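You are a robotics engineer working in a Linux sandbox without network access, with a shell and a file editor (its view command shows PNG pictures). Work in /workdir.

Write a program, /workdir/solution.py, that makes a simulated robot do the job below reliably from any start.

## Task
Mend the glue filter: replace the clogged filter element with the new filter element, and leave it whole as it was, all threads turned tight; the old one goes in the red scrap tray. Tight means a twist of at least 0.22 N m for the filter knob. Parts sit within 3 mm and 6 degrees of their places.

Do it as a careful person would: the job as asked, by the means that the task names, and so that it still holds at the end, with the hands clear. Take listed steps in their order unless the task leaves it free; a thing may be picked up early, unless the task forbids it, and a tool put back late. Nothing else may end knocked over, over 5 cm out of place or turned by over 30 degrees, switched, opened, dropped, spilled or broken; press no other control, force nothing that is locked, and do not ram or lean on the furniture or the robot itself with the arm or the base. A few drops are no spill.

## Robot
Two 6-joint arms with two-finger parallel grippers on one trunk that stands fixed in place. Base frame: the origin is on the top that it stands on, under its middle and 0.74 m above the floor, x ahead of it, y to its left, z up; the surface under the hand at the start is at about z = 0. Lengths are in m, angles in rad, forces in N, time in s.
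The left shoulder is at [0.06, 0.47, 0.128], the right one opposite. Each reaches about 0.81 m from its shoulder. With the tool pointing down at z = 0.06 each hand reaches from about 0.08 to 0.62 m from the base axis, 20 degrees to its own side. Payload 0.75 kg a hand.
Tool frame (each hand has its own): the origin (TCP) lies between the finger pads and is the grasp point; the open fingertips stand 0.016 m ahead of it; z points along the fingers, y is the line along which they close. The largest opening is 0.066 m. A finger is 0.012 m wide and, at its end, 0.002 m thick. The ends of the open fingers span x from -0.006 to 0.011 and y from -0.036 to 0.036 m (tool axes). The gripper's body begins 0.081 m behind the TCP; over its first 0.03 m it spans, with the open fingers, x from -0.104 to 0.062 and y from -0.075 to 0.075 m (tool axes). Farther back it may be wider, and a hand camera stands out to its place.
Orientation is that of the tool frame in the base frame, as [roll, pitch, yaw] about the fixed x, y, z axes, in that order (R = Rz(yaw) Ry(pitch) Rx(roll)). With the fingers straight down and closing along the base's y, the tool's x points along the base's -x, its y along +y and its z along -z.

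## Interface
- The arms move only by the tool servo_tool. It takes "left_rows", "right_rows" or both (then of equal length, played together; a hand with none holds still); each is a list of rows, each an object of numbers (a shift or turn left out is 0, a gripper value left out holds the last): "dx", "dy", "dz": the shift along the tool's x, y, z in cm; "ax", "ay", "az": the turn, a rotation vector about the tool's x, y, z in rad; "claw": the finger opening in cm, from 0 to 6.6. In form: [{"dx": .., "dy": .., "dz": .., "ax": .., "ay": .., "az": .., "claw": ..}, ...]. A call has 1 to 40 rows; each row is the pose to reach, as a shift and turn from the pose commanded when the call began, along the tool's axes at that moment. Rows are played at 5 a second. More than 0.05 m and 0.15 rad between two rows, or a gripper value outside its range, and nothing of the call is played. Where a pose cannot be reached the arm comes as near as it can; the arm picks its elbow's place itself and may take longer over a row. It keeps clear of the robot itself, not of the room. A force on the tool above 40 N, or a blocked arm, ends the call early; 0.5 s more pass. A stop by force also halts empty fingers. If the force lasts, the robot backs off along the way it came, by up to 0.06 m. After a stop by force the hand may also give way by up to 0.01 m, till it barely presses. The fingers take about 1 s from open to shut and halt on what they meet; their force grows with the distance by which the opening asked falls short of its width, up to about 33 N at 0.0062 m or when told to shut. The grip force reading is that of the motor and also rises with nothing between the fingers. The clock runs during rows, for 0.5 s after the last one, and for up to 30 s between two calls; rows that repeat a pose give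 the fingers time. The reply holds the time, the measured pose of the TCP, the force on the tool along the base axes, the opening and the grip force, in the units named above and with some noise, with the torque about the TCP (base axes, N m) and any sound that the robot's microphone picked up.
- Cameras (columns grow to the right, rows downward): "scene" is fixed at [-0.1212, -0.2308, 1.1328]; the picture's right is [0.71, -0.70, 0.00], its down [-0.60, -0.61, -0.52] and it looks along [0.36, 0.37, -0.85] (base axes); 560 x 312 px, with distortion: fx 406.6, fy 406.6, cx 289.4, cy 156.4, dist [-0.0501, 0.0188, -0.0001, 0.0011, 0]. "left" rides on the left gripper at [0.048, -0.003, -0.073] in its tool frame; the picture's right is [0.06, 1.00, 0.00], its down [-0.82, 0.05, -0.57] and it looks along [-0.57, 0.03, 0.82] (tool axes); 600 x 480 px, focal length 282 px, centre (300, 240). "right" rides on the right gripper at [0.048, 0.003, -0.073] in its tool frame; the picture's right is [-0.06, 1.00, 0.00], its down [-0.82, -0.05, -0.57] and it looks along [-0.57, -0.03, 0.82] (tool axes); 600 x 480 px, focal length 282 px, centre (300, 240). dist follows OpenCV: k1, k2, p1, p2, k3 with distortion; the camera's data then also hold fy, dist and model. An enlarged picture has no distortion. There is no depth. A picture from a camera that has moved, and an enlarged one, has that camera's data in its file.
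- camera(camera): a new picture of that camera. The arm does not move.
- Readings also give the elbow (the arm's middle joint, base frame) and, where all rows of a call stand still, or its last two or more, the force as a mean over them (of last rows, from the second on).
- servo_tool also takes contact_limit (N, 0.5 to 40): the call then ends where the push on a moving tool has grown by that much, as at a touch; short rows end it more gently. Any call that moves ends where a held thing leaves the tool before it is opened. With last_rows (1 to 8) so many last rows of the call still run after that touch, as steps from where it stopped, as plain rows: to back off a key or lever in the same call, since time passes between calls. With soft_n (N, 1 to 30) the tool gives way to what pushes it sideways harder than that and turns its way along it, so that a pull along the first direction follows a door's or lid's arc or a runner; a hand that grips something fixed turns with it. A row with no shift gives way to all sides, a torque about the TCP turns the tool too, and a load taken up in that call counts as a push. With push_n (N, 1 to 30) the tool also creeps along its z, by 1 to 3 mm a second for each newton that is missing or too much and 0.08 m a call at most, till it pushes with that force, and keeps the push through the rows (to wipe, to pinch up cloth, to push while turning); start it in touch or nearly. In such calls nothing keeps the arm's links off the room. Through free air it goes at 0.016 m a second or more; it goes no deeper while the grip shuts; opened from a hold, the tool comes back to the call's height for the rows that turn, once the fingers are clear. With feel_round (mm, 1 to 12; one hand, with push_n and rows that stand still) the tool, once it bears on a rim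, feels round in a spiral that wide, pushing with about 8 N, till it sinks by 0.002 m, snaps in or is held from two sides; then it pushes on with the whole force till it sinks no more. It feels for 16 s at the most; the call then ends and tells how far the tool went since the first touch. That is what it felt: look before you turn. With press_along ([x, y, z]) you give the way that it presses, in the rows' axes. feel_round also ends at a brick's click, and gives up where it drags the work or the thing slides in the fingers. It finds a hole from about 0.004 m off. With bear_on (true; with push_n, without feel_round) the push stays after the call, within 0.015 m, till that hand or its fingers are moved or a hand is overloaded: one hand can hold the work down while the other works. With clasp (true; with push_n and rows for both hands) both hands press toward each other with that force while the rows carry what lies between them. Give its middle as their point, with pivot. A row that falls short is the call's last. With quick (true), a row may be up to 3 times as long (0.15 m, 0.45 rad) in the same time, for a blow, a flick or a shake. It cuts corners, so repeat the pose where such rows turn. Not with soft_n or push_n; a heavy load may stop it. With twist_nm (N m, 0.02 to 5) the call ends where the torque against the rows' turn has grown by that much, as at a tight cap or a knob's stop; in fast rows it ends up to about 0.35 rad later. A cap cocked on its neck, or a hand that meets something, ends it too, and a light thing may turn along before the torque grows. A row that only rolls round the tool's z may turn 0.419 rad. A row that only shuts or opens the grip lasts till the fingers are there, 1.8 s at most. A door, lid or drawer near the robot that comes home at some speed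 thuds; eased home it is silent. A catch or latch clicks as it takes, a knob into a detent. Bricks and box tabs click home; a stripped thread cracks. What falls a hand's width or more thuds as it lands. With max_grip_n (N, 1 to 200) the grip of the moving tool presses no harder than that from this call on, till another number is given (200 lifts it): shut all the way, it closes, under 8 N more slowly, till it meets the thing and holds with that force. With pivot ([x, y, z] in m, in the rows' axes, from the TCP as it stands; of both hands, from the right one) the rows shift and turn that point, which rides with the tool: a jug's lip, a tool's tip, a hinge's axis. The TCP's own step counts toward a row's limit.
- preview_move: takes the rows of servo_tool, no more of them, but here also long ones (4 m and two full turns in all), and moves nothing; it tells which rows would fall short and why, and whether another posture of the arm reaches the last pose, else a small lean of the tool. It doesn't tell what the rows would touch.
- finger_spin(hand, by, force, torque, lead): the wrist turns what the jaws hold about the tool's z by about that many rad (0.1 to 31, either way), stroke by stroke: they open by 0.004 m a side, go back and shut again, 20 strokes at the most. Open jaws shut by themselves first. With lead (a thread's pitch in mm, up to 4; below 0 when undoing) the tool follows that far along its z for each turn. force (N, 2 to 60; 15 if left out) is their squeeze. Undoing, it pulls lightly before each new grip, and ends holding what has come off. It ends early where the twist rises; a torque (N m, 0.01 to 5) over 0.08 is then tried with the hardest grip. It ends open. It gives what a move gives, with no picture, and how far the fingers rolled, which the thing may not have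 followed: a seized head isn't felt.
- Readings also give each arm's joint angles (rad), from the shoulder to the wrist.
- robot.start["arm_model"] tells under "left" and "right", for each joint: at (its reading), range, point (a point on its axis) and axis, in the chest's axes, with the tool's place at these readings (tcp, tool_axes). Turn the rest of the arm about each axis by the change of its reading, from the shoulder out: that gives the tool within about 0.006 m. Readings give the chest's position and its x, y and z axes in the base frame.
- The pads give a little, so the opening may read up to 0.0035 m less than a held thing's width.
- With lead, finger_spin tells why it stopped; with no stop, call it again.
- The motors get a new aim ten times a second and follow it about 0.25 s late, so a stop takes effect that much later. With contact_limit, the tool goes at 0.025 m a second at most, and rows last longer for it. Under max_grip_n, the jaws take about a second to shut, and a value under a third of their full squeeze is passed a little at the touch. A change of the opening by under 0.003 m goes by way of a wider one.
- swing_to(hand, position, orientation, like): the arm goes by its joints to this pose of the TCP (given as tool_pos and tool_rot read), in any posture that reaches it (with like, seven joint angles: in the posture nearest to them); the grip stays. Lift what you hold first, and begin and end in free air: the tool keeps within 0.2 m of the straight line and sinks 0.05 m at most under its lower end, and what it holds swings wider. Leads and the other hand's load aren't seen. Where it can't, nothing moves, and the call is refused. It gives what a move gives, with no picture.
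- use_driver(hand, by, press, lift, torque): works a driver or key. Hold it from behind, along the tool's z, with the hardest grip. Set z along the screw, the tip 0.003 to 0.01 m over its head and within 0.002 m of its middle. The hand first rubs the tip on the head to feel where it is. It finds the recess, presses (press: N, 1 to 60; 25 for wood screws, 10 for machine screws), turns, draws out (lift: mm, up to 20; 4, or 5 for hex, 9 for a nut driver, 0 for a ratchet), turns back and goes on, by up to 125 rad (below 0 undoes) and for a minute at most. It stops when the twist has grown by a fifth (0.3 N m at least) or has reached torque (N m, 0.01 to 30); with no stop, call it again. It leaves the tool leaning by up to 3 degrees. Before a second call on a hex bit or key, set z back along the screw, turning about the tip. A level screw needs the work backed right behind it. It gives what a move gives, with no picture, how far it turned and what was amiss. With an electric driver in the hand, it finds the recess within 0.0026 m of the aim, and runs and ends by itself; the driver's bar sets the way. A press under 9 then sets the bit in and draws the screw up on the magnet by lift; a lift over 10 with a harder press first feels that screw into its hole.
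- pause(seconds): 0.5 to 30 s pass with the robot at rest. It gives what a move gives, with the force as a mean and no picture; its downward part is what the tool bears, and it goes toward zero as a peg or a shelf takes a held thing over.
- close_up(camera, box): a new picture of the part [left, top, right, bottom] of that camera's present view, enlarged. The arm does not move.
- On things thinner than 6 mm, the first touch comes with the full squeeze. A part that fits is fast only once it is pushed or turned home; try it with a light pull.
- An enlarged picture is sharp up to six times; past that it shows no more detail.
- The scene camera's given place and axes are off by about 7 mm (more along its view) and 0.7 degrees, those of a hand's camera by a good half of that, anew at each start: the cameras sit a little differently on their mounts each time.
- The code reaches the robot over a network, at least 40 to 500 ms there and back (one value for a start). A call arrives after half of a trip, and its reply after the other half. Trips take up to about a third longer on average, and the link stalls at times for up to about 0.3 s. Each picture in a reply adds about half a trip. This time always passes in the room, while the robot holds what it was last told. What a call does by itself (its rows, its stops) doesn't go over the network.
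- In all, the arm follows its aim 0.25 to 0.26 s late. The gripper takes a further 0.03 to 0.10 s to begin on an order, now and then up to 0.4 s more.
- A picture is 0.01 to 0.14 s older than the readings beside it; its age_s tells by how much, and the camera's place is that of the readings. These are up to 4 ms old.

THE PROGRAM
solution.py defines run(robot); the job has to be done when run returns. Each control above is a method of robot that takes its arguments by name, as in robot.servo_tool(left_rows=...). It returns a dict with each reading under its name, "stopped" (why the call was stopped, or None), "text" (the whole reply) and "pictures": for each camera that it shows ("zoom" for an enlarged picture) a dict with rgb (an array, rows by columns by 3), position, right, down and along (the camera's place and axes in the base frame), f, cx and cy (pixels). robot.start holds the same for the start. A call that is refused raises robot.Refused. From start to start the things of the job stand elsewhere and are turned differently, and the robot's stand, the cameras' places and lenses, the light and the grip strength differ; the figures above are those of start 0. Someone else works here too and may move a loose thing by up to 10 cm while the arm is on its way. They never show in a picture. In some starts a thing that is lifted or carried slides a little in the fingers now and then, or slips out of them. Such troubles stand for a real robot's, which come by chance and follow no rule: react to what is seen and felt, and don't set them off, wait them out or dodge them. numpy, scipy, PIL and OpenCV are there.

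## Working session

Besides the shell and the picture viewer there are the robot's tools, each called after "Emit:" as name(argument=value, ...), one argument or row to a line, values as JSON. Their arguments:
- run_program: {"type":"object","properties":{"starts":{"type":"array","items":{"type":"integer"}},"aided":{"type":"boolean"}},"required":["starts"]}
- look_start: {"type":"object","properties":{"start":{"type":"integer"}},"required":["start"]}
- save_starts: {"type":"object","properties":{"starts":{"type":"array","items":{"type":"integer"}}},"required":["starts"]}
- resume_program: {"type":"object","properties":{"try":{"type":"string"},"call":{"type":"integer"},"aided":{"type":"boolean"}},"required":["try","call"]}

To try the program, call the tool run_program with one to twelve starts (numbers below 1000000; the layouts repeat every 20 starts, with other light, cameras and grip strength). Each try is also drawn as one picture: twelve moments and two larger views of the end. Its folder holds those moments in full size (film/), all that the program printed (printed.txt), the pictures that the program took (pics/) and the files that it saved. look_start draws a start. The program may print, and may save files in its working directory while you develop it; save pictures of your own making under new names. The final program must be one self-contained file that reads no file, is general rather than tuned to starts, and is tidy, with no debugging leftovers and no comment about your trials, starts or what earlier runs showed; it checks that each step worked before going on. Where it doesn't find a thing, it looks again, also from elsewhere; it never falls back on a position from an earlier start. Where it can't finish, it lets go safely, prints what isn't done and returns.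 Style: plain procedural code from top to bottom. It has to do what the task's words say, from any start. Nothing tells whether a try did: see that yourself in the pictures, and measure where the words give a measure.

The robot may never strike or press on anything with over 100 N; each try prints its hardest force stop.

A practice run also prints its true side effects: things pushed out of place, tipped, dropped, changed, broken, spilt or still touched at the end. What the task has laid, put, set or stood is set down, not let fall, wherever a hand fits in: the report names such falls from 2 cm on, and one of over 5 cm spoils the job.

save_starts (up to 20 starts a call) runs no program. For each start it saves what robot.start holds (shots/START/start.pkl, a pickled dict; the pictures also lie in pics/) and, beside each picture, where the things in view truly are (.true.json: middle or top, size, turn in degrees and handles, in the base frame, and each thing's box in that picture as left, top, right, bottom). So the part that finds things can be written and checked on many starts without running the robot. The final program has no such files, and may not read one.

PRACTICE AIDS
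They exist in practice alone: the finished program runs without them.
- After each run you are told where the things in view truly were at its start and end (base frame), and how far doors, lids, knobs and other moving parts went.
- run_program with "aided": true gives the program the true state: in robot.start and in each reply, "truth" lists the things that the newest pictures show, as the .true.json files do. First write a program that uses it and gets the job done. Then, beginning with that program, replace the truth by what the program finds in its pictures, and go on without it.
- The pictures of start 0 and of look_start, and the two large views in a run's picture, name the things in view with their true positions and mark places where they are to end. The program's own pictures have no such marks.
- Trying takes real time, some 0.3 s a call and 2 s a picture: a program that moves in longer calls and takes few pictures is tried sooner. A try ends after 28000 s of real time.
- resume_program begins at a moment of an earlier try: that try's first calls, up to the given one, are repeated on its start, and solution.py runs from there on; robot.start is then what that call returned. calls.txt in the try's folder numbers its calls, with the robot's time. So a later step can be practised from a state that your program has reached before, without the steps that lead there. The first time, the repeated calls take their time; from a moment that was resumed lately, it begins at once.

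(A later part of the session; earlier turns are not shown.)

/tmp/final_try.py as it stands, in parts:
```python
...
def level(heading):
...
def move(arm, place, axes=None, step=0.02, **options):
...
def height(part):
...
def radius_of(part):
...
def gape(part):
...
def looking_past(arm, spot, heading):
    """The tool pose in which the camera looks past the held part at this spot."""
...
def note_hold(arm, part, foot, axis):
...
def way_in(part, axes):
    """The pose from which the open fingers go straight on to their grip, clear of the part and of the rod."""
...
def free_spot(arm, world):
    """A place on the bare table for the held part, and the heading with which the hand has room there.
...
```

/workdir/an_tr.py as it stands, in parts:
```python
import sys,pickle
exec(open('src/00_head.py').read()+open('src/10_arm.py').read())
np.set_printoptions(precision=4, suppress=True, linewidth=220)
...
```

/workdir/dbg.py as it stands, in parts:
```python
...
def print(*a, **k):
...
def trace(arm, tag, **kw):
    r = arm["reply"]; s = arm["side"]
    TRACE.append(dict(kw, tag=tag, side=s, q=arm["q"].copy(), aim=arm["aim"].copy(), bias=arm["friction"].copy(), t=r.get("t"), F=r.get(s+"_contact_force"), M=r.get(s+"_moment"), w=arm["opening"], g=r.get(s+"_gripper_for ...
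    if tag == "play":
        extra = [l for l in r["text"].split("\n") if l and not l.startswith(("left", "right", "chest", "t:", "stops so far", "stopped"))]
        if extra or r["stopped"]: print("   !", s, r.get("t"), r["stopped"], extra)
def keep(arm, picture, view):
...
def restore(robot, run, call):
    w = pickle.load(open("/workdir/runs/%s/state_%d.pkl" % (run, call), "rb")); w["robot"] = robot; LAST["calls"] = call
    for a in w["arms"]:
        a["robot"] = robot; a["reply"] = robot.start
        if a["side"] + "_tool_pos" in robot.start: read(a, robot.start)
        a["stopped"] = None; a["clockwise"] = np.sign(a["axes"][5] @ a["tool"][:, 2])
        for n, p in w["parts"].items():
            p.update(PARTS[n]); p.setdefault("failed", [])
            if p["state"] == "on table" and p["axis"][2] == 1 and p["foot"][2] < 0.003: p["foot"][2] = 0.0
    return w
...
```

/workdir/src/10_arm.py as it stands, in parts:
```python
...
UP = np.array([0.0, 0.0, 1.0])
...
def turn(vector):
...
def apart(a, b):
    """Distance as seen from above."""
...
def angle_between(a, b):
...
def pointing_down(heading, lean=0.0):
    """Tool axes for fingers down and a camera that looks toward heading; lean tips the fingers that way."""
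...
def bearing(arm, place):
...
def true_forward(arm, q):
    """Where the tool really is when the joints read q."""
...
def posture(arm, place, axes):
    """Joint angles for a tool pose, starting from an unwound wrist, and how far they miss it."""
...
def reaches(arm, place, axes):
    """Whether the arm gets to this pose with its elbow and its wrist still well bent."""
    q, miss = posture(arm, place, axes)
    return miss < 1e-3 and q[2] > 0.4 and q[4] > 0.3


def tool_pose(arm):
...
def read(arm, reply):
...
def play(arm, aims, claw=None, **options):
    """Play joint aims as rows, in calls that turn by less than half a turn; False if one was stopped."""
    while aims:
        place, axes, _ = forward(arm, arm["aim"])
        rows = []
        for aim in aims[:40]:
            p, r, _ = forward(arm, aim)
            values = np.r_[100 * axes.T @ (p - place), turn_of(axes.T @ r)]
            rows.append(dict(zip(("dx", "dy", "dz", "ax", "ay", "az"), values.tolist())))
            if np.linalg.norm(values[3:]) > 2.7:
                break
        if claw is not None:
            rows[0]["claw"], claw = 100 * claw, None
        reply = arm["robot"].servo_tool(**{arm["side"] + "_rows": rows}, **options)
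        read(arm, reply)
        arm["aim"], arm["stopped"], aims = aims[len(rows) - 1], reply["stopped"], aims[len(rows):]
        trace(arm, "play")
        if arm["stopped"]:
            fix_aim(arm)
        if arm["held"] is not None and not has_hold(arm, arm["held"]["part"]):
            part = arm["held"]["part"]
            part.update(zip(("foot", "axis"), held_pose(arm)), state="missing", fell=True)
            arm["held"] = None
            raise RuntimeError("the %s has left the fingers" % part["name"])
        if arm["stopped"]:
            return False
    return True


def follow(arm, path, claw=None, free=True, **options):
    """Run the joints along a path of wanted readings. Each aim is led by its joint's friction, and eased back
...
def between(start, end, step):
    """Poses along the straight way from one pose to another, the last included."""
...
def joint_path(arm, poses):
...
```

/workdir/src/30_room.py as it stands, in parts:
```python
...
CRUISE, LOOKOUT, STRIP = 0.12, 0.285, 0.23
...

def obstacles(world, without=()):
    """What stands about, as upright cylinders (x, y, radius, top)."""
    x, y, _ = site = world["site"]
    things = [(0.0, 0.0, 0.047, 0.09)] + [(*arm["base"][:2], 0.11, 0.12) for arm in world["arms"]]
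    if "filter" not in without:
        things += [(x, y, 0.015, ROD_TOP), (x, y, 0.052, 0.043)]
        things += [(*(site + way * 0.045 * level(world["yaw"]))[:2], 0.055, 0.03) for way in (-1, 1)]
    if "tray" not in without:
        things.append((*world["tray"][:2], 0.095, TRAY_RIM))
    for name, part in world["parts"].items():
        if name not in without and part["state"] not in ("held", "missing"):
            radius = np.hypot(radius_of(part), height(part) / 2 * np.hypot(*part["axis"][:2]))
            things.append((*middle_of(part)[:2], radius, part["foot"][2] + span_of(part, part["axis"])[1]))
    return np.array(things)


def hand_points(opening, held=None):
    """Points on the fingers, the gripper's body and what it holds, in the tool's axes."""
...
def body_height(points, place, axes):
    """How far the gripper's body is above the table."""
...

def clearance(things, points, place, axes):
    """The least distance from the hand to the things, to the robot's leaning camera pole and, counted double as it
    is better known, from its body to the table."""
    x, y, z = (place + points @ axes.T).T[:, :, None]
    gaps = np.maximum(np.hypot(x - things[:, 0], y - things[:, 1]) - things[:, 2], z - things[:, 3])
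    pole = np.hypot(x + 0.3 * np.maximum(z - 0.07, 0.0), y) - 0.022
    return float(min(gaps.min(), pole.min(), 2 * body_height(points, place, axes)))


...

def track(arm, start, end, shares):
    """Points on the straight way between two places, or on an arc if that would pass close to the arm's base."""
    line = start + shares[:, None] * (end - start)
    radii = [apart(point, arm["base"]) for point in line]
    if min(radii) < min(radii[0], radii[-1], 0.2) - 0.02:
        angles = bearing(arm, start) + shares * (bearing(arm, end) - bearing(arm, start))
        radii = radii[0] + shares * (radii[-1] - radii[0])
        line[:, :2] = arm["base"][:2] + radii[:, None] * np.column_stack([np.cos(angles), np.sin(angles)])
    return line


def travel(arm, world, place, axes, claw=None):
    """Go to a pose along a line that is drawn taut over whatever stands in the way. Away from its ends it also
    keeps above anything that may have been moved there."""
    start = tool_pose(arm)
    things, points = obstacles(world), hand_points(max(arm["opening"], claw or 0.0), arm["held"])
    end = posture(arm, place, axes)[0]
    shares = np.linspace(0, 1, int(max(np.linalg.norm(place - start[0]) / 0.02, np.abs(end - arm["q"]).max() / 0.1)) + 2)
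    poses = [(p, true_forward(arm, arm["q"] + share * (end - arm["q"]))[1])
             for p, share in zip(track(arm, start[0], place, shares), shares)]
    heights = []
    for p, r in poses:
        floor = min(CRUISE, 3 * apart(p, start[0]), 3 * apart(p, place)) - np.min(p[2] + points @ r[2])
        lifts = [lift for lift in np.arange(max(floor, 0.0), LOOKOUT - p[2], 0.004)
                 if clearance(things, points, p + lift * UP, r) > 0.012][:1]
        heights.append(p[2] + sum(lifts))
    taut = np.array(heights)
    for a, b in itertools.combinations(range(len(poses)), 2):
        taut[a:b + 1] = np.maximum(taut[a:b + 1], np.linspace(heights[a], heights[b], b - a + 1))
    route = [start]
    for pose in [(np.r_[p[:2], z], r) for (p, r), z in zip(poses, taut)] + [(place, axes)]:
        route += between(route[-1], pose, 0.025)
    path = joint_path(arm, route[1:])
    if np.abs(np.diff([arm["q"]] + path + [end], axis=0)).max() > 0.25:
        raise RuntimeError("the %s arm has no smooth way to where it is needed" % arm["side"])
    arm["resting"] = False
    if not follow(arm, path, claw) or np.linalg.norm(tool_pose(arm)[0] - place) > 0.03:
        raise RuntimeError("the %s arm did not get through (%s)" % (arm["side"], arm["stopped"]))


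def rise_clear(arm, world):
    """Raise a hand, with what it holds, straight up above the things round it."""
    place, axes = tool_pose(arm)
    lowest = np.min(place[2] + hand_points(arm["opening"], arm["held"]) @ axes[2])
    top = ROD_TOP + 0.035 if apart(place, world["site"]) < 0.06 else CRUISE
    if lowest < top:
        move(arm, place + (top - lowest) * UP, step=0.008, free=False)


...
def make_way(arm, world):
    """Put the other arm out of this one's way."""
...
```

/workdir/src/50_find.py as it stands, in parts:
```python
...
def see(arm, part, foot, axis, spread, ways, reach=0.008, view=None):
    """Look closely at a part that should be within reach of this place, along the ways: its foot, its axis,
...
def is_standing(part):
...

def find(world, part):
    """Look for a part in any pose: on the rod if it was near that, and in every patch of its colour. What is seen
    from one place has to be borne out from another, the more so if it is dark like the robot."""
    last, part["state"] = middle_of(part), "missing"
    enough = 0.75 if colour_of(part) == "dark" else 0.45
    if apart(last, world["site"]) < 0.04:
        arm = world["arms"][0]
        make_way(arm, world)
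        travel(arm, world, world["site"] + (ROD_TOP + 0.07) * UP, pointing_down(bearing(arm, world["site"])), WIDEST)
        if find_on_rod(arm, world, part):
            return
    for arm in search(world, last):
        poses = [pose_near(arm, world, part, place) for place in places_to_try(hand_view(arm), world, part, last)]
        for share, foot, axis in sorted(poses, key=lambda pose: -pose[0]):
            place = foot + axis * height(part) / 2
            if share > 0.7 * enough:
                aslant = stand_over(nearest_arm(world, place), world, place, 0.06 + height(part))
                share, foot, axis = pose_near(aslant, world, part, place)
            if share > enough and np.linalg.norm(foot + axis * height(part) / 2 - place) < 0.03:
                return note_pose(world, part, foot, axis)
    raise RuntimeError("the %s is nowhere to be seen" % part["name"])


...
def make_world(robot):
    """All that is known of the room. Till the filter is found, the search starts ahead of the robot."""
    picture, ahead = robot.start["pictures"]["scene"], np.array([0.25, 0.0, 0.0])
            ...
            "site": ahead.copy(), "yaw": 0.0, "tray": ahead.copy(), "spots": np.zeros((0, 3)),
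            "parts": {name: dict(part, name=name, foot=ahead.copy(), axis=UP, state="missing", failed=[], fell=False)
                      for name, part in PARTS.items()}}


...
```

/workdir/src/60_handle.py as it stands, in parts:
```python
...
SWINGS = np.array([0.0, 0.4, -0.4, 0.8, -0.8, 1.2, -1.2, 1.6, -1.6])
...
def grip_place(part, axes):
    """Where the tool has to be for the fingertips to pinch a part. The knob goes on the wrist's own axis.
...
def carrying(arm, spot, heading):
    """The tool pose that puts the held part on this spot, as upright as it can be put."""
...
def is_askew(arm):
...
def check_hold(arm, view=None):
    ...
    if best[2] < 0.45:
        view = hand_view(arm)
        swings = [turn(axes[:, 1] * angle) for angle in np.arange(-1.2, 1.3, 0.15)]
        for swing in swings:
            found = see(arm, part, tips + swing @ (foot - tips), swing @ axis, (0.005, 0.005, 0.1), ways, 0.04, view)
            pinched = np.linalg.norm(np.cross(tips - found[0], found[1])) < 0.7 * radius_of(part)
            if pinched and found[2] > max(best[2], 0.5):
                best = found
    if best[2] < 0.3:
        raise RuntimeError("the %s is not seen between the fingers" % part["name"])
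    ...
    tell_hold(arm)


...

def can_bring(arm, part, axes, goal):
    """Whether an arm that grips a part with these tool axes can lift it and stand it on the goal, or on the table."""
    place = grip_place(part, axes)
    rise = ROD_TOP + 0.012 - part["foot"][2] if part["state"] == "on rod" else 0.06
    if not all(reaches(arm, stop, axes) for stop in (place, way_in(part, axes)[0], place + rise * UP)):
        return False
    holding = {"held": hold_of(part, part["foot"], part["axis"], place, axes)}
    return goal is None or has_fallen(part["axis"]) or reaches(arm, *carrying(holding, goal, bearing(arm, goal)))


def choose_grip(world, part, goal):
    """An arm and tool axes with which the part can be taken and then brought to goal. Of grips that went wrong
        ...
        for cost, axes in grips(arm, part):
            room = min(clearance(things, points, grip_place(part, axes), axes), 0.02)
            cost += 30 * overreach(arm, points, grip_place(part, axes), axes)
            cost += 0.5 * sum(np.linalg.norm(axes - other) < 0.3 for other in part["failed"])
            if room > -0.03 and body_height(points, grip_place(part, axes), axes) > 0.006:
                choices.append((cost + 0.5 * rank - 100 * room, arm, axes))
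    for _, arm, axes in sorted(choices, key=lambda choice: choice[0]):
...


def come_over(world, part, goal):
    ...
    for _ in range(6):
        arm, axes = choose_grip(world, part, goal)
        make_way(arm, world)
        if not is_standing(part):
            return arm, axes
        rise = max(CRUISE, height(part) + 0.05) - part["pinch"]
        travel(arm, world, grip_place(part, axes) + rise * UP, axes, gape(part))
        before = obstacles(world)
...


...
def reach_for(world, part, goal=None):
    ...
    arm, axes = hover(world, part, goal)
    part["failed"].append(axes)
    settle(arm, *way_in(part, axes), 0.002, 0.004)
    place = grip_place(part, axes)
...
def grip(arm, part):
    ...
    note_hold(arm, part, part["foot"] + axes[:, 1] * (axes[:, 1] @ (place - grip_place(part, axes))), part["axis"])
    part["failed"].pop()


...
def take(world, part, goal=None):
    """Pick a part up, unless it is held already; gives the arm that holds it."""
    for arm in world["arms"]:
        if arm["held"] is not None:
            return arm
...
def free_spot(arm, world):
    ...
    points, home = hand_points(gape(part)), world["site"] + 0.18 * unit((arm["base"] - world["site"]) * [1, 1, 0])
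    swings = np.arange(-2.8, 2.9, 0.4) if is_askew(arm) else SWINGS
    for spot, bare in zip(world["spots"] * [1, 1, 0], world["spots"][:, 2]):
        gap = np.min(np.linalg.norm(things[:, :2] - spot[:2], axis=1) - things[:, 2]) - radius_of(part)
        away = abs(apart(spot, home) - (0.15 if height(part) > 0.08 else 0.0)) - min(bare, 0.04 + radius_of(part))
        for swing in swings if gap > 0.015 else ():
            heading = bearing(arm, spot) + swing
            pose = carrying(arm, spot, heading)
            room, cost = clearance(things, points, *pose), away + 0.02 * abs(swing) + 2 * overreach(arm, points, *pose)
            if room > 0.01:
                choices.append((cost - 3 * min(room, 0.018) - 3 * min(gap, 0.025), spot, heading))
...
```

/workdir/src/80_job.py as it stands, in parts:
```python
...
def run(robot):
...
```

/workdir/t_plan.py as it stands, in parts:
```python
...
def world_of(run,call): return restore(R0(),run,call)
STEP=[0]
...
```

View /workdir/runs/039_start145/film.png

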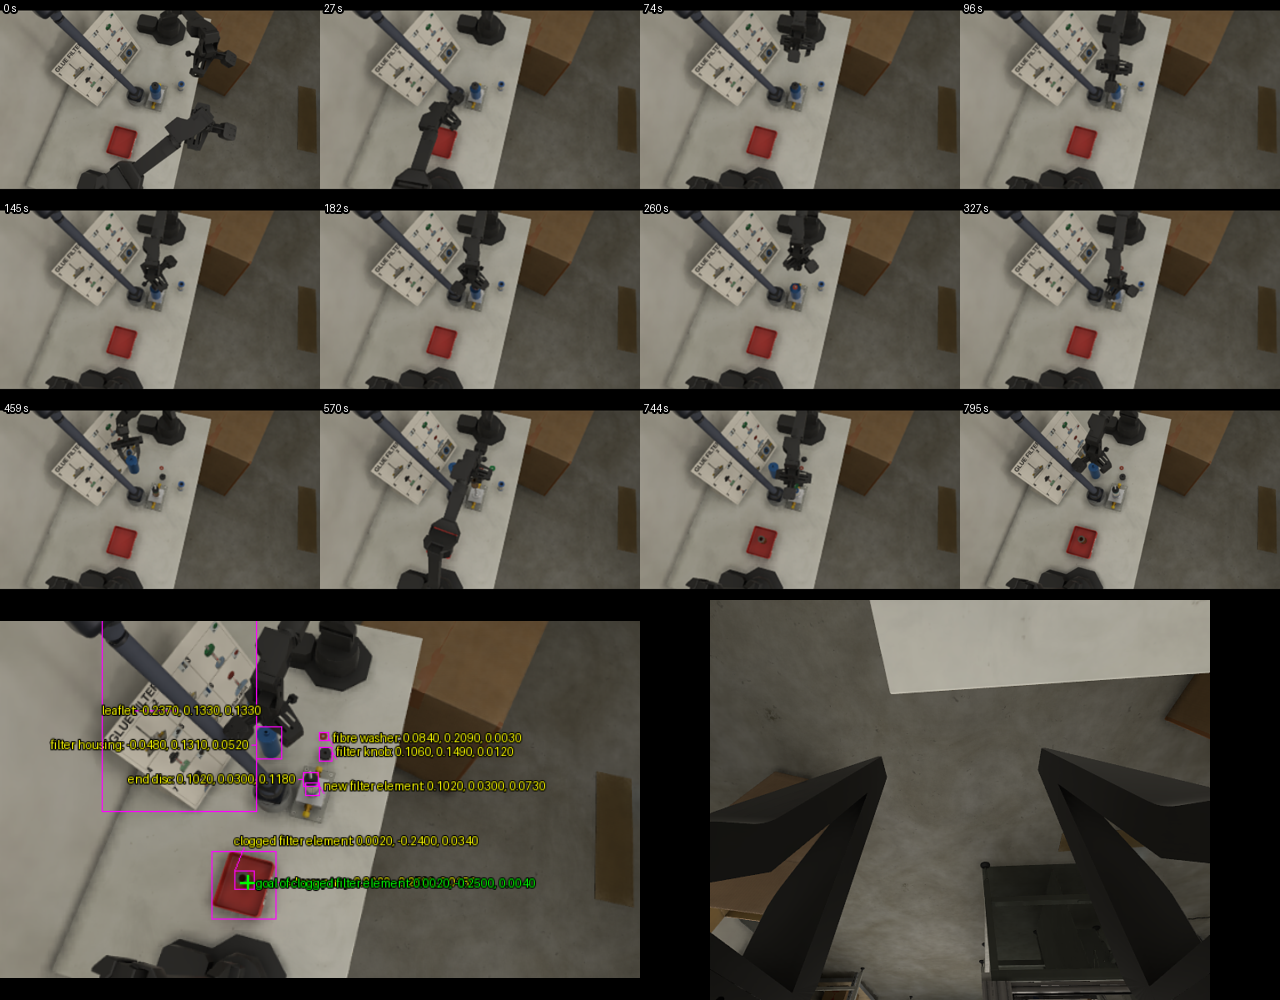

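```bash
cd /workdir && cp -r src /tmp/src_039 && python3 - <<'EOF'
import re
def sub(f, a, b, n=1):
    s=open('src/'+f).read(); assert s.count(a)>=1, (f,a); open('src/'+f,'w').write(s.replace(a,b) if n==0 else s.replace(a,b,n))
sub('10_arm.py','''        arm["aim"], arm["stopped"], aims = aims[len(rows) - 1], reply["stopped"], aims[len(rows):]
''','''        arm["aim"], aims = aims[len(rows) - 1], aims[len(rows):]
        arm["stopped"] = "out of reach" if "out of reach" in reply["text"] else reply["stopped"]
''')
sub('10_arm.py','''with its elbow and its wrist still well bent."""
    q, miss = posture(arm, place, axes)
    return miss < 1e-3 and q[2] > 0.4 and q[4] > 0.3''','''with its elbow and its wrist neither stretched nor folded."""
    q, miss = posture(arm, place, axes)
    return miss < 1e-3 and 0.4 < q[2] < 2.55 and q[4] > 0.3''')
s=open('src/30_room.py').read()
a=s.index('def clearance('); b=s.index('def track(')
s=s[:a]+'''def pole_gap(points, place, axes):
    """How far the hand is from the robot's leaning camera pole."""
    x, y, z = (place + points @ axes.T).T
    return float(np.min(np.hypot(x + 0.3 * np.maximum(z - 0.07, 0.0), y)) - 0.022)


def clearance(things, points, place, axes):
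    """The least distance from the hand to the things, to the pole and, counted double as it is better known,
    from its body to the table."""
    x, y, z = (place + points @ axes.T).T[:, :, None]
    gaps = np.maximum(np.hypot(x - things[:, 0], y - things[:, 1]) - things[:, 2], z - things[:, 3])
    return float(min(gaps.min(), pole_gap(points, place, axes), 2 * body_height(points, place, axes)))


def overreach(arm, points, place, axes, strip=STRIP):
    """How far the hand strays from the strip of table along the robot, out to where tall things may stand unseen."""
    x, _, z = (place + points @ axes.T).T
    return float(max(np.max(np.abs(x - arm["base"][0]) - strip - 0.5 * z), 0.0))


'''+s[b:]
a=s.index('def travel('); b=s.index('def rise_clear(')
s=s[:a]+'''def taut(values):
    """The values as a string drawn taut over them would run."""
    string = np.array(values, float)
    for a, b in itertools.combinations(range(len(values)), 2):
        string[a:b + 1] = np.maximum(string[a:b + 1], np.linspace(values[a], values[b], b - a + 1))
    return string


def route_to(arm, world, place, axes, points):
    """Poses on a way that bends round the pole and rises over whatever stands about. Away from its ends it also
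    keeps above anything that may have been moved there."""
    start, change = tool_pose(arm), posture(arm, place, axes)[0] - arm["q"]
    shares = np.linspace(0, 1, int(max(np.linalg.norm(place - start[0]) / 0.02, np.abs(change).max() / 0.1)) + 2)
    line, turns = track(arm, start[0], place, shares), [true_forward(arm, arm["q"] + s * change)[1] for s in shares]
    aside, things = np.sign(arm["base"] * [0, 1, 0]), obstacles(world)
    bends = [next((bend for bend in np.arange(0.0, 0.15, 0.005) if pole_gap(points, p + bend * aside, r) > 0.008), 0.0)
             for p, r in zip(line, turns)]
    line += np.outer(taut(bends), aside)
    heights = []
    for p, r in zip(line, turns):
        floor = min(CRUISE, 3 * apart(p, start[0]), 3 * apart(p, place)) - np.min(p[2] + points @ r[2])
        lifts = np.arange(max(floor, 0.0), LOOKOUT - p[2], 0.004)
        heights.append(p[2] + next((lift for lift in lifts if clearance(things, points, p + lift * UP, r) > 0.012), 0.0))
    line[:, 2] = taut(heights)
    route = [start]
    for pose in list(zip(line, turns)) + [(place, axes)]:
        route += between(route[-1], pose, 0.025)
    return route[1:]


def travel(arm, world, place, axes, claw=None):
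    points = hand_points(max(arm["opening"], claw or 0.0), arm["held"])
    path = joint_path(arm, route_to(arm, world, place, axes, points))
    if np.abs(np.diff([arm["q"]] + path + [posture(arm, place, axes)[0]], axis=0)).max() > 0.25:
        raise RuntimeError("the %s arm has no smooth way to where it is needed" % arm["side"])
    arm["resting"] = False
    if not follow(arm, path, claw) or np.linalg.norm(tool_pose(arm)[0] - place) > 0.03:
        raise RuntimeError("the %s arm did not get through (%s)" % (arm["side"], arm["stopped"]))


'''+s[b:]
open('src/30_room.py','w').write(s)
sub('60_handle.py','''        swings = [turn(axes[:, 1] * angle) for angle in np.arange(-1.2, 1.3, 0.15)]
        for swing in swings:
            found = see(arm, part, tips + swing @ (foot - tips), swing @ axis, (0.005, 0.005, 0.1), ways, 0.04, view)
            pinched = np.linalg.norm(np.cross(tips - found[0], found[1])) < 0.7 * radius_of(part)
            if pinched and found[2] > max(best[2], 0.5):
                best = found
''','''        poses = [best]
        for swing in (turn(axes[:, 1] * angle) for angle in np.arange(-1.2, 1.3, 0.15)):
            found = see(arm, part, tips + swing @ (foot - tips), swing @ axis, (0.005, 0.005, 0.1), ways, 0.04, view)
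            if found[2] > 0.5 and np.linalg.norm(np.cross(tips - found[0], found[1])) < 0.7 * radius_of(part):
                poses.append(found)
        best = max(poses, key=lambda pose: pose[2] - 0.25 * angle_between(pose[1], axis))
''')
sub('60_handle.py','''        arm, axes = choose_grip(world, part, goal)
        make_way(arm, world)
        if not is_standing(part):
            return arm, axes
''','''        arm, axes = choose_grip(world, part, goal)
        make_way(arm, world)
        part["trying"] = [axes]
        if not is_standing(part):
            return arm, axes
''')
sub('60_handle.py','''            find(world, part)
        elif np.abs(before - obstacles(world)).max() < 0.006:
            return arm, axes
''','''            find(world, part)
            make_way(arm, world)
        if np.abs(before - obstacles(world)).max() < 0.006:
            return arm, axes
''')
sub('60_handle.py','''    part["failed"].append(axes)
''','')
sub('60_handle.py','''    part["failed"].pop()
''','''    part["trying"] = []
''')
sub('60_handle.py','''            room = min(clearance(things, points, grip_place(part, axes), axes), 0.02)
            cost += 30 * overreach(arm, points, grip_place(part, axes), axes)
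            cost += 0.5 * sum(np.linalg.norm(axes - other) < 0.3 for other in part["failed"])
            if room > -0.03 and body_height(points, grip_place(part, axes), axes) > 0.006:
''','''            hand = points, grip_place(part, axes), axes
            room = min(clearance(things, *hand), 0.02)
            cost += 30 * overreach(arm, *hand) + sum(np.linalg.norm(axes - other) < 0.3 for other in part["failed"]) / 2
            if room > -0.03 and body_height(*hand) > 0.006 and pole_gap(*hand) > 0.0:
''')
sub('60_handle.py','''    swings = np.arange(-2.8, 2.9, 0.4) if is_askew(arm) else SWINGS
''','''    swings, strip = (np.arange(-2.8, 2.9, 0.4), 0.6 * STRIP) if is_askew(arm) else (SWINGS, STRIP)
''')
sub('60_handle.py','''        for swing in swings if gap > 0.015 else ():
            heading = bearing(arm, spot) + swing
            pose = carrying(arm, spot, heading)
            room, cost = clearance(things, points, *pose), away + 0.02 * abs(swing) + 2 * overreach(arm, points, *pose)
''','''        at_hand = pole_gap(points, spot + CRUISE * UP, pointing_down(bearing(arm, spot))) > 0.015
        for swing in swings if gap > 0.015 and at_hand else ():
            heading = bearing(arm, spot) + swing
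            hand = points, *carrying(arm, spot, heading)
            room, cost = clearance(things, *hand), away + 0.02 * abs(swing) + 2 * overreach(arm, *hand, strip)
''')
sub('50_find.py','''state="missing", failed=[], fell=False)
''','''state="missing", fell=False,
                                 trying=[], failed=[])
''')
sub('80_job.py','''    for arm in world["arms"]:
        if arm["held"] is None and arm["opening"]''','''    part["failed"] += part["trying"]
    for arm in world["arms"]:
        if arm["held"] is None and arm["opening"]''')
s=open('dbg.py').read()
s=s.replace('p.setdefault("failed", [])','p.setdefault("failed", []); p.setdefault("trying", []); p.setdefault("fell", False)')
s=s.replace('''        if extra or r["stopped"]: print''','''        extra += [l for l in r["text"].split("\\n") if "out of reach" in l]
        if extra or r["stopped"]: print''')
open('dbg.py','w').write(s)
EOF
for a in "10 housing 1 14" "5 housing 1 14" "15 housing 1 10"; do echo == $a; timeout 190 python3 t_plan2.py $a 2>&1 | tail -8; done
```

```text
== 10 housing 1 14
[-0.07  0.16  0.03] 152 again no arm can take the housing where it is room 0 lean 0 step 0.11 t 4.8
[ 0.2  -0.21  0.03] 183 tight room -9 lean -50 step 0.10 t 3.4
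[ 0.07 -0.08  0.03] 101 choose no arm can take the housing where it is room 0 lean 0 step 0.00 t 0.0
Counter({'ok': 11, 'again no arm can take the housing where it is': 1, 'tight': 1, 'choose no arm can take the housing where it is': 1})
== 5 housing 1 14
[0.05 0.29 0.03] 29 choose no arm can take the housing where it is room 0 lean 0 step 0.00 t 0.1
[ 0.05 -0.11  0.03] 299 tight room 2 lean -90 step 0.24 t 3.5
Counter({'ok': 12, 'choose no arm can take the housing where it is': 1, 'tight': 1})
== 15 housing 1 10
[0.07 0.14 0.03] 198 again the right arm has no smooth way to where it i room 0 lean 0 step 0.16 t 2.4
[0.07 0.03 0.03] 284 tight room -14 lean 38 step 0.22 t 1.8
[ 0.24 -0.15  0.03] 213 tight room 3 lean -50 step 0.15 t 1.6
Counter({'ok': 7, 'tight': 2, 'again the right arm has no smooth way to where it i': 1})
```

```bash
cd /workdir && cat > t_plan2.py <<'EOF'
from t_plan import *
import lib, t_plan, time, collections
t_plan.VERB=False
rng=np.random.default_rng(int(sys.argv[3])); name=sys.argv[2]
run,call={'10':('033_start38',144),'5':('033_start29',153),'15':('033_start37',244)}[sys.argv[1]]
res=collections.Counter(); GAP=[1,0]
_f=lib.follow
def fol(arm,path,claw=None,free=True,**o):
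    P=hand_points(arm['opening'],arm['held'])
    for q in path:
        pose=true_forward(arm,q)[:2]; GAP[0]=min(GAP[0],pole_gap(P,*pose)); GAP[1]=max(GAP[1],overreach(arm,P,*pose))
    return _f(arm,path,claw,free,**o)
lib.follow=fol
only=[int(x) for x in sys.argv[5:]]
for k in range(int(sys.argv[4])):
    w=world_of(run,call); h=w['parts'][name]
    yaw=rng.uniform(0,2*np.pi); ax=level(yaw); r=radius_of(h)
    while True:
        mid=w['site']+rng.uniform(0.08,0.3)*level(rng.uniform(0,2*np.pi))+r*UP
        T=obstacles(w,[name]); sx=1 if sys.argv[1]!='5' else -1
        if (-0.1<mid[0]<0.3 if sx>0 else -0.1<mid[0]<0.2) and all(np.min(np.linalg.norm(T[:,:2]-(mid+s*ax*height(h)/2)[:2],axis=1)-T[:,2])>r*0.8 for s in (-0.6,0,0.6)): break
    if only and k not in only: continue
    h.update(foot=mid-ax*height(h)/2,axis=ax,state='on table'); STEP[0]=0; stage='choose'; t=time.time(); GAP[:]=1,0; spot=np.zeros(3); lean=room=0
    try:
        arm,axes=choose_grip(w,h,None); room=clearance(obstacles(w,[name]),hand_points(gape(h)),grip_place(h,axes),axes)
        make_way(arm,w); stage='in'
        travel(arm,w,*way_in(h,axes),gape(h)); move(arm,grip_place(h,axes),axes); note_hold(arm,h,h['foot'],h['axis'])
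        move(arm,tool_pose(arm)[0]+0.06*UP); stage='spot'
        spot,heading=free_spot(arm,w); stage='look'
        travel(arm,w,*looking_past(arm,spot,heading)); stage='down'
        travel(arm,w,*carrying(arm,spot+0.02*UP,heading)); move(arm,*carrying(arm,spot,heading))
        lean=np.degrees(np.arctan2(arm['held']['axis'][0],-arm['held']['axis'][2])); arm['held']=None; h.update(foot=spot,axis=UP,state='on table')
        move(arm,tool_pose(arm)[0]+(0.3*height(h)+0.018)*UP); stage='again'
        arm2,axes=choose_grip(w,h,w['site']+0.17*UP); make_way(arm2,w); travel(arm2,w,grip_place(h,axes)+0.11*UP,axes,0.066)
        out='pole' if GAP[0]<0 else 'ok' if room>0.003 else 'tight'
    except RuntimeError as e:
        out=stage+' '+str(e)[:35]
        if only: print([ (a['side'],np.round(a['q'],2),a['resting']) for a in w['arms']]); import traceback; traceback.print_exc()
    res[out]+=1
    if out!='ok' or STEP[0]>0.2 or GAP[1]>0.02: print(k,np.round(mid,2),round(np.degrees(yaw)),out,'room %.0f lean %.0f step %.2f pole %.0f over %.0f t %.1f'%(room*1000,lean,STEP[0],GAP[0]*1000,GAP[1]*1000,time.time()-t),'spot',np.round(spot,2))
print(res)
EOF
(for a in "10 housing 1 30" "5 housing 1 30"; do echo == $a; timeout 280 python3 t_plan2.py $a 2>&1 | tail -18; done) > /tmp/o1 & (for a in "15 housing 1 30" ; do echo == $a; timeout 280 python3 t_plan2.py $a 2>&1 | tail -18; done;  timeout 280 python3 t_plan2.py 10 "new element" 5 24) > /tmp/o2; wait; cat /tmp/o1 /tmp/o2
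```

```text
== 10 housing 1 30
1 [-0.07  0.16  0.03] 152 again no arm can take the housing where i room 66 lean 64 step 0.11 pole 35 over 0 t 4.4 spot [0.11 0.3  0.  ]
4 [-0.08 -0.04  0.03] 175 pole room 22 lean -73 step 0.18 pole -10 over 25 t 2.8 spot [0.22 0.15 0.  ]
7 [ 0.28 -0.16  0.03] 330 ok room 74 lean 73 step 0.08 pole 81 over 69 t 3.5 spot [ 0.18 -0.3   0.  ]
9 [ 0.2  -0.21  0.03] 183 tight room -9 lean -50 step 0.10 pole 119 over 0 t 3.8 spot [ 0.21 -0.27  0.  ]
10 [ 0.27 -0.19  0.03] 69 ok room 40 lean 50 step 0.10 pole 8 over 65 t 3.6 spot [0.01 0.28 0.  ]
11 [ 0.07 -0.08  0.03] 101 choose no arm can take the housing where i room 0 lean 0 step 0.00 pole 1000 over 0 t 0.0 spot [0. 0. 0.]
12 [ 0.3  -0.1   0.03] 290 ok room 52 lean -90 step 0.13 pole 97 over 59 t 2.9 spot [ 0.2  -0.28  0.  ]
14 [0.05 0.09 0.03] 249 choose no arm can take the housing where i room 0 lean 0 step 0.00 pole 1000 over 0 t 0.0 spot [0. 0. 0.]
15 [0.03 0.08 0.03] 2 tight room -8 lean -73 step 0.13 pole 16 over 0 t 2.8 spot [0.22 0.15 0.  ]
17 [-0.05  0.11  0.03] 261 choose no arm can take the housing where i room 0 lean 0 step 0.00 pole 1000 over 0 t 0.0 spot [0. 0. 0.]
18 [ 0.23 -0.19  0.03] 312 ok room 55 lean 64 step 0.08 pole 73 over 28 t 3.9 spot [ 0.18 -0.3   0.  ]
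19 [0.27 0.08 0.03] 123 again no arm can take the housing where i room 14 lean 64 step 0.11 pole 44 over 15 t 4.3 spot [0.11 0.3  0.  ]
22 [ 0.11 -0.24  0.03] 239 tight room -1 lean -90 step 0.12 pole 97 over 0 t 3.6 spot [ 0.2  -0.28  0.  ]
25 [-0.08  0.02  0.03] 273 choose no arm can take the housing where i room 0 lean 0 step 0.00 pole 1000 over 0 t 0.0 spot [0. 0. 0.]
26 [0.08 0.26 0.03] 28 choose no arm can take the housing where i room 0 lean 0 step 0.00 pole 1000 over 0 t 0.3 spot [0. 0. 0.]
Counter({'ok': 19, 'choose no arm can take the housing where i': 5, 'tight': 3, 'again no arm can take the housing where i': 2, 'pole': 1})
== 5 housing 1 30
4 [-0.09  0.08  0.03] 221 pole room 11 lean 73 step 0.11 pole -18 over 0 t 3.3 spot [-0.06  0.25  0.  ]
7 [0.05 0.29 0.03] 29 choose no arm can take the housing where i room 0 lean 0 step 0.00 pole 1000 over 0 t 0.1 spot [0. 0. 0.]
10 [ 0.05 -0.11  0.03] 299 tight room 2 lean -90 step 0.24 pole 44 over 0 t 2.7 spot [ 0.2  -0.06  0.  ]
14 [0.09 0.16 0.03] 196 tight room -4 lean -50 step 0.10 pole 26 over 0 t 2.8 spot [-0.06  0.25  0.  ]
15 [ 0.11 -0.11  0.03] 26 tight room -3 lean 50 step 0.09 pole 25 over 0 t 3.0 spot [-0.06  0.25  0.  ]
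16 [0.02 0.11 0.03] 251 tight room -7 lean 90 step 0.10 pole 4 over 0 t 2.9 spot [-0.04  0.15  0.  ]
19 [ 0.15 -0.26  0.03] 208 tight room -1 lean -90 step 0.24 pole 66 over 0 t 3.6 spot [ 0.2  -0.06  0.  ]
23 [0.01 0.11 0.03] 305 choose no arm can take the housing where i room 0 lean 0 step 0.00 pole 1000 over 0 t 0.0 spot [0. 0. 0.]
26 [-0.02  0.14  0.03] 231 pole room -6 lean 64 step 0.11 pole -14 over 0 t 3.1 spot [-0.06  0.21  0.  ]
29 [ 0.11 -0.13  0.03] 326 ok room 29 lean -50 step 0.24 pole 92 over 0 t 3.3 spot [ 0.2  -0.06  0.  ]
Counter({'ok': 21, 'tight': 5, 'pole': 2, 'choose no arm can take the housing where i': 2})
== 15 housing 1 30
3 [0.07 0.03 0.03] 284 tight room -14 lean 38 step 0.22 pole 11 over 0 t 2.3 spot [ 0.01 -0.27  0.  ]
4 [-0.07 -0.1   0.03] 73 pole room 6 lean 90 step 0.08 pole -1 over 0 t 2.2 spot [ 0.02 -0.14  0.  ]
7 [ 0.3  -0.21  0.03] 330 ok room 90 lean 73 step 0.11 pole 95 over 83 t 2.3 spot [ 0.2  -0.31  0.  ]
8 [ 0.24 -0.15  0.03] 213 tight room 3 lean -50 step 0.15 pole 72 over 0 t 2.3 spot [ 0.21 -0.31  0.  ]
11 [-0.08  0.09  0.03] 347 choose no arm can take the housing where i room 0 lean 0 step 0.00 pole 1000 over 0 t 0.0 spot [0. 0. 0.]
12 [ 0.29 -0.29  0.03] 212 ok room 39 lean -73 step 0.12 pole 90 over 47 t 2.2 spot [ 0.21 -0.18  0.  ]
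14 [0.3  0.07 0.03] 249 ok room 22 lean 64 step 0.09 pole 84 over 36 t 2.2 spot [ 0.2  -0.31  0.  ]
16 [ 0.28 -0.17  0.03] 235 ok room 41 lean 64 step 0.12 pole 84 over 26 t 2.2 spot [ 0.2  -0.31  0.  ]
17 [0.02 0.18 0.03] 228 again the right arm has no smooth way to  room 16 lean -90 step 0.16 pole 16 over 0 t 3.1 spot [0.22 0.1  0.  ]
18 [ 0.29 -0.04  0.03] 196 tight room -1 lean 73 step 0.09 pole 95 over 41 t 2.3 spot [ 0.2  -0.31  0.  ]
19 [0.29 0.02 0.03] 88 ok room 22 lean -90 step 0.13 pole 120 over 23 t 1.8 spot [ 0.24 -0.33  0.  ]
20 [ 0.08 -0.27  0.03] 93 tight room 0 lean -73 step 0.13 pole 75 over 0 t 1.8 spot [ 0.21 -0.18  0.  ]
21 [ 0.28 -0.21  0.03] 46 ok room 53 lean -90 step 0.13 pole 130 over 66 t 1.9 spot [ 0.24 -0.33  0.  ]
22 [0.29 0.07 0.03] 262 ok room 16 lean 64 step 0.13 pole 84 over 20 t 2.0 spot [ 0.2  -0.31  0.  ]
25 [-0.07 -0.04  0.03] 273 pole room 8 lean -64 step 0.11 pole -1 over 0 t 2.6 spot [ 0.21 -0.31  0.  ]
27 [-0.07  0.13  0.03] 277 pole room 4 lean 73 step 0.09 pole -20 over 0 t 2.5 spot [ 0.2  -0.31  0.  ]
28 [0.18 0.13 0.03] 106 tight room -3 lean 64 step 0.10 pole 30 over 0 t 3.4 spot [0.13 0.28 0.  ]
Counter({'ok': 19, 'tight': 5, 'pole': 3, 'again the right arm has no smooth way to ': 2, 'choose no arm can take the housing where i': 1})
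0 [0.28 0.07 0.02] 290 ok room 36 lean 64 step 0.06 pole 98 over 63 t 3.8 spot [0.1  0.27 0.  ]
1 [0.24 0.02 0.02] 138 tight room -20 lean 50 step 0.14 pole 88 over 0 t 3.1 spot [0.1  0.27 0.  ]
2 [-0.06  0.18  0.02] 235 pole room 32 lean 50 step 0.10 pole -18 over 0 t 3.1 spot [0.1  0.27 0.  ]
3 [ 0.25 -0.06  0.02] 177 tight room -21 lean 50 step 0.10 pole 47 over 0 t 2.7 spot [0.1  0.27 0.  ]
4 [0.07 0.02 0.02] 314 tight room -19 lean -56 step 0.23 pole 22 over 0 t 3.3 spot [0.07 0.15 0.  ]
6 [0.24 0.14 0.02] 290 ok room 11 lean -73 step 0.11 pole 16 over 30 t 2.5 spot [0.08 0.14 0.  ]
8 [ 0.19 -0.13  0.02] 85 tight room -1 lean 64 step 0.12 pole 83 over 0 t 3.6 spot [0.1  0.27 0.  ]
11 [0.16 0.22 0.02] 342 tight room -16 lean 50 step 0.11 pole 95 over 0 t 2.6 spot [0.1  0.27 0.  ]
13 [ 0.07 -0.08  0.02] 167 tight room -2 lean 90 step 0.11 pole 3 over 0 t 3.3 spot [0.07 0.15 0.  ]
14 [-0.   -0.16  0.02] 39 tight room -2 lean 50 step 0.08 pole 7 over 0 t 3.5 spot [0.1  0.27 0.  ]
16 [-0.03 -0.14  0.02] 137 pole room 1 lean 38 step 0.11 pole -21 over 0 t 3.9 spot [0.11 0.26 0.  ]
18 [-0.07  0.17  0.02] 291 pole room -0 lean 38 step 0.09 pole -16 over 0 t 3.3 spot [0.11 0.26 0.  ]
19 [0.03 0.1  0.02] 199 choose no arm can take the new element whe room 0 lean 0 step 0.00 pole 1000 over 0 t 0.0 spot [0. 0. 0.]
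23 [ 0.28 -0.22  0.02] 57 ok room 82 lean -73 step 0.11 pole 63 over 90 t 4.3 spot [ 0.09 -0.15  0.  ]
Counter({'ok': 13, 'tight': 7, 'pole': 3, 'choose no arm can take the new element whe': 1})
```

```bash
cd /workdir && python3 - <<'EOF'
def sub(f, a, b, n=1):
    s=open('src/'+f).read(); assert s.count(a)>=1, (f,a); open('src/'+f,'w').write(s.replace(a,b) if n==0 else s.replace(a,b,n))
sub('10_arm.py','''with its elbow and its wrist neither stretched nor folded."""
    q, miss = posture(arm, place, axes)
    return miss < 1e-3 and 0.4 < q[2] < 2.55 and q[4] > 0.3''','''with its elbow and its wrist still well bent."""
    q, miss = posture(arm, place, axes)
    return miss < 1e-3 and q[2] > 0.4 and q[4] > 0.3''')
sub('30_room.py','''def obstacles(world, without=()):
    """What stands about, as upright cylinders (x, y, radius, top)."""
    x, y, _ = site = world["site"]
    things = [(0.0, 0.0, 0.047, 0.09)] + [(*arm["base"][:2], 0.11, 0.12) for arm in world["arms"]]
''','''def robot_feet(world):
    """The feet of the pole and of both arms, as upright cylinders (x, y, radius, top)."""
    return np.array([(0.0, 0.0, 0.047, 0.09)] + [(*arm["base"][:2], 0.11, 0.12) for arm in world["arms"]])


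def obstacles(world, without=()):
    """All that stands about, as upright cylinders."""
    x, y, _ = site = world["site"]
    things = list(robot_feet(world))
''')
sub('60_handle.py','''def can_bring(arm, part, axes, goal):''','''def can_bring(arm, world, part, axes, goal):''')
sub('60_handle.py','''    if not all(reaches(arm, stop, axes) for stop in (place, way_in(part, axes)[0], place + rise * UP)):
        return False
''','''    for stop in (place, way_in(part, axes)[0], place + rise * UP):
        if clearance(robot_feet(world), hand_points(gape(part)), stop, axes) < 0.0 or not reaches(arm, stop, axes):
            return False
''')
sub('60_handle.py','''body_height(*hand) > 0.006 and pole_gap(*hand) > 0.0:''','''body_height(*hand) > 0.006:''')
sub('60_handle.py','''can_bring(arm, part, axes, goal):
            return''','''can_bring(arm, world, part, axes, goal):
            return''')
EOF
sed -i 's/^t_plan.VERB=False/t_plan.VERB=len(sys.argv)>5/' t_plan2.py
cat >> t_plan2.py <<'EOF'
if only:
    a=arm2; pl=grip_place(h,axes)+0.11*UP
    print(a['side'],np.round(a['q'],2),posture(a,pl,axes),np.round(axes,2))
    R=route_to(a,w,pl,axes,hand_points(0.066)); P=joint_path(a,R)
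    for r,q in zip(R,P): print(np.round(r[0],3),np.round(q,2))
EOF
python3 t_plan2.py 15 housing 1 30 17 2>&1 | tail -60
```

```text
Traceback (most recent call last):
  File "/workdir/t_plan2.py", line 34, in <module>
    arm2,axes=choose_grip(w,h,w['site']+0.17*UP); make_way(arm2,w); travel(arm2,w,grip_place(h,axes)+0.11*UP,axes,0.066)
                                                                    ~~~~~~^^^^^^^^^^^^^^^^^^^^^^^^^^^^^^^^^^^^^^^^^^^^^^
  File "<string>", line 803, in travel
RuntimeError: the right arm has no smooth way to where it is needed
[('right', array([-0.  , -0.44,  1.81,  0.11,  1.78,  0.01]), True), ('left', array([-0.01, -0.5 ,  1.85, -0.06,  1.82,  0.01]), True)]
17 [0.02 0.18 0.03] 228 again the right arm has no smooth way to  room 16 lean -90 step 0.16 pole 16 over 0 t 2.4 spot [0.22 0.1  0.  ]
Counter({'again the right arm has no smooth way to ': 1})
right [-0.   -0.44  1.81  0.11  1.78  0.01] (array([ 0.924 , -0.3016,  2.1034,  0.1687,  1.2005, -0.3699]), 2.3870562904113696e-06) [[-0.27 -0.96  0.04]
 [-0.95  0.27  0.14]
 [-0.15  0.   -0.99]]
[ 0.28  -0.47   0.285] [-0.   -0.44  1.81  0.11  1.78  0.01]
[ 0.276 -0.453  0.276] [ 0.07 -0.46  1.85  0.11  1.74 -0.01]
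[ 0.272 -0.436  0.268] [ 0.15 -0.48  1.89  0.12  1.71 -0.02]
[ 0.268 -0.419  0.259] [ 0.22 -0.49  1.93  0.12  1.67 -0.04]
[ 0.264 -0.402  0.25 ] [ 0.3  -0.5   1.97  0.12  1.64 -0.06]
[ 0.26  -0.385  0.242] [ 0.38 -0.5   2.    0.13  1.6  -0.07]
[ 0.256 -0.368  0.233] [ 0.45 -0.5   2.02  0.13  1.56 -0.09]
[ 0.252 -0.351  0.225] [ 0.53 -0.49  2.05  0.13  1.51 -0.11]
[ 0.248 -0.334  0.216] [ 0.59 -0.48  2.07  0.14  1.47 -0.14]
[ 0.244 -0.317  0.207] [ 0.66 -0.46  2.08  0.14  1.43 -0.16]
[ 0.24  -0.301  0.199] [ 0.72 -0.43  2.09  0.14  1.38 -0.2 ]
[ 0.236 -0.284  0.19 ] [ 0.78 -0.41  2.1   0.15  1.34 -0.23]
[ 0.232 -0.267  0.181] [ 0.83 -0.38  2.11  0.15  1.29 -0.27]
[ 0.228 -0.25   0.173] [ 0.88 -0.34  2.11  0.16  1.24 -0.32]
[ 0.224 -0.233  0.164] [ 0.92 -0.3   2.1   0.17  1.2  -0.37]
[ 0.224 -0.233  0.164] [ 0.92 -0.3   2.1   0.17  1.2  -0.37]
```

```bash
cd /workdir && sed -i 's/^    res\[out\]+=1/    res[out]+=1\n    if only: break/' t_plan2.py; python3 t_plan2.py 15 housing 1 30 17 2>&1 | tail -50
```

```text
Traceback (most recent call last):
  File "/workdir/t_plan2.py", line 34, in <module>
    arm2,axes=choose_grip(w,h,w['site']+0.17*UP); make_way(arm2,w); travel(arm2,w,grip_place(h,axes)+0.11*UP,axes,0.066)
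                                                                    ~~~~~~^^^^^^^^^^^^^^^^^^^^^^^^^^^^^^^^^^^^^^^^^^^^^^
  File "<string>", line 803, in travel
RuntimeError: the right arm has no smooth way to where it is needed
[('right', array([-0.  , -0.44,  1.81,  0.11,  1.78,  0.01]), True), ('left', array([-0.01, -0.5 ,  1.85, -0.06,  1.82,  0.01]), True)]
Counter({'again the right arm has no smooth way to ': 1})
right [-0.   -0.44  1.81  0.11  1.78  0.01] (array([1.2907, 1.1435, 0.0849, 0.1117, 1.999 , 0.0186]), 0.007523892531128634) [[-0.27 -0.96  0.04]
 [-0.95  0.27  0.14]
 [-0.15  0.   -0.99]]
[ 0.28  -0.47   0.285] [-0.   -0.44  1.81  0.11  1.78  0.01]
[ 0.278 -0.451  0.281] [ 0.08 -0.44  1.82  0.11  1.77  0.06]
[ 0.276 -0.432  0.277] [ 0.17 -0.44  1.84  0.11  1.76  0.1 ]
[ 0.274 -0.413  0.273] [ 0.25 -0.43  1.84  0.11  1.74  0.14]
[ 0.272 -0.394  0.269] [ 0.33 -0.42  1.85  0.11  1.73  0.18]
[ 0.27  -0.375  0.265] [ 0.41 -0.41  1.85  0.11  1.72  0.22]
[ 0.268 -0.356  0.261] [ 0.49 -0.38  1.84  0.11  1.7   0.25]
[ 0.266 -0.337  0.257] [ 0.56 -0.36  1.84  0.11  1.69  0.28]
[ 0.265 -0.318  0.253] [ 0.63 -0.33  1.82  0.12  1.67  0.3 ]
[ 0.263 -0.299  0.249] [ 0.69 -0.29  1.81  0.12  1.66  0.32]
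[ 0.261 -0.28   0.245] [ 0.74 -0.26  1.79  0.12  1.64  0.33]
[ 0.259 -0.261  0.241] [ 0.8  -0.22  1.76  0.12  1.63  0.34]
[ 0.257 -0.242  0.237] [ 0.84 -0.17  1.73  0.12  1.62  0.34]
[ 0.255 -0.223  0.233] [ 0.89 -0.13  1.7   0.12  1.61  0.35]
[ 0.253 -0.204  0.229] [ 0.93 -0.08  1.66  0.12  1.6   0.34]
[ 0.251 -0.185  0.225] [ 0.97 -0.03  1.61  0.12  1.6   0.34]
[ 0.249 -0.166  0.22 ] [1.   0.02 1.56 0.12 1.6  0.33]
[ 0.247 -0.147  0.216] [1.03 0.07 1.51 0.13 1.6  0.32]
[ 0.245 -0.128  0.212] [1.06 0.13 1.45 0.13 1.61 0.3 ]
[ 0.243 -0.109  0.208] [1.09 0.19 1.39 0.13 1.62 0.29]
[ 0.241 -0.09   0.204] [1.11 0.25 1.32 0.13 1.64 0.27]
[ 0.239 -0.071  0.2  ] [1.14 0.31 1.24 0.12 1.66 0.25]
[ 0.237 -0.053  0.196] [1.16 0.38 1.15 0.12 1.68 0.23]
[ 0.236 -0.034  0.192] [1.18 0.45 1.05 0.12 1.71 0.21]
[ 0.234 -0.015  0.188] [1.2  0.53 0.93 0.12 1.75 0.18]
[0.232 0.004 0.184] [1.22 0.62 0.78 0.12 1.81 0.16]
[0.23  0.023 0.18 ] [1.23 0.74 0.59 0.12 1.89 0.13]
[0.228 0.042 0.176] [1.25 0.9  0.28 0.12 2.03 0.11]
[0.226 0.061 0.172] [1.26 0.82 0.48 0.12 1.91 0.08]
[0.224 0.08  0.168] [1.28 0.84 0.48 0.11 1.9  0.05]
[0.222 0.099 0.164] [1.29 0.86 0.48 0.11 1.89 0.02]
[0.222 0.099 0.164] [1.29 0.85 0.48 0.11 1.82 0.02]
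[0.222 0.099 0.164] [1.29 0.84 0.48 0.11 1.75 0.02]
[0.222 0.099 0.164] [1.29 1.14 0.08 0.11 2.   0.02]
```

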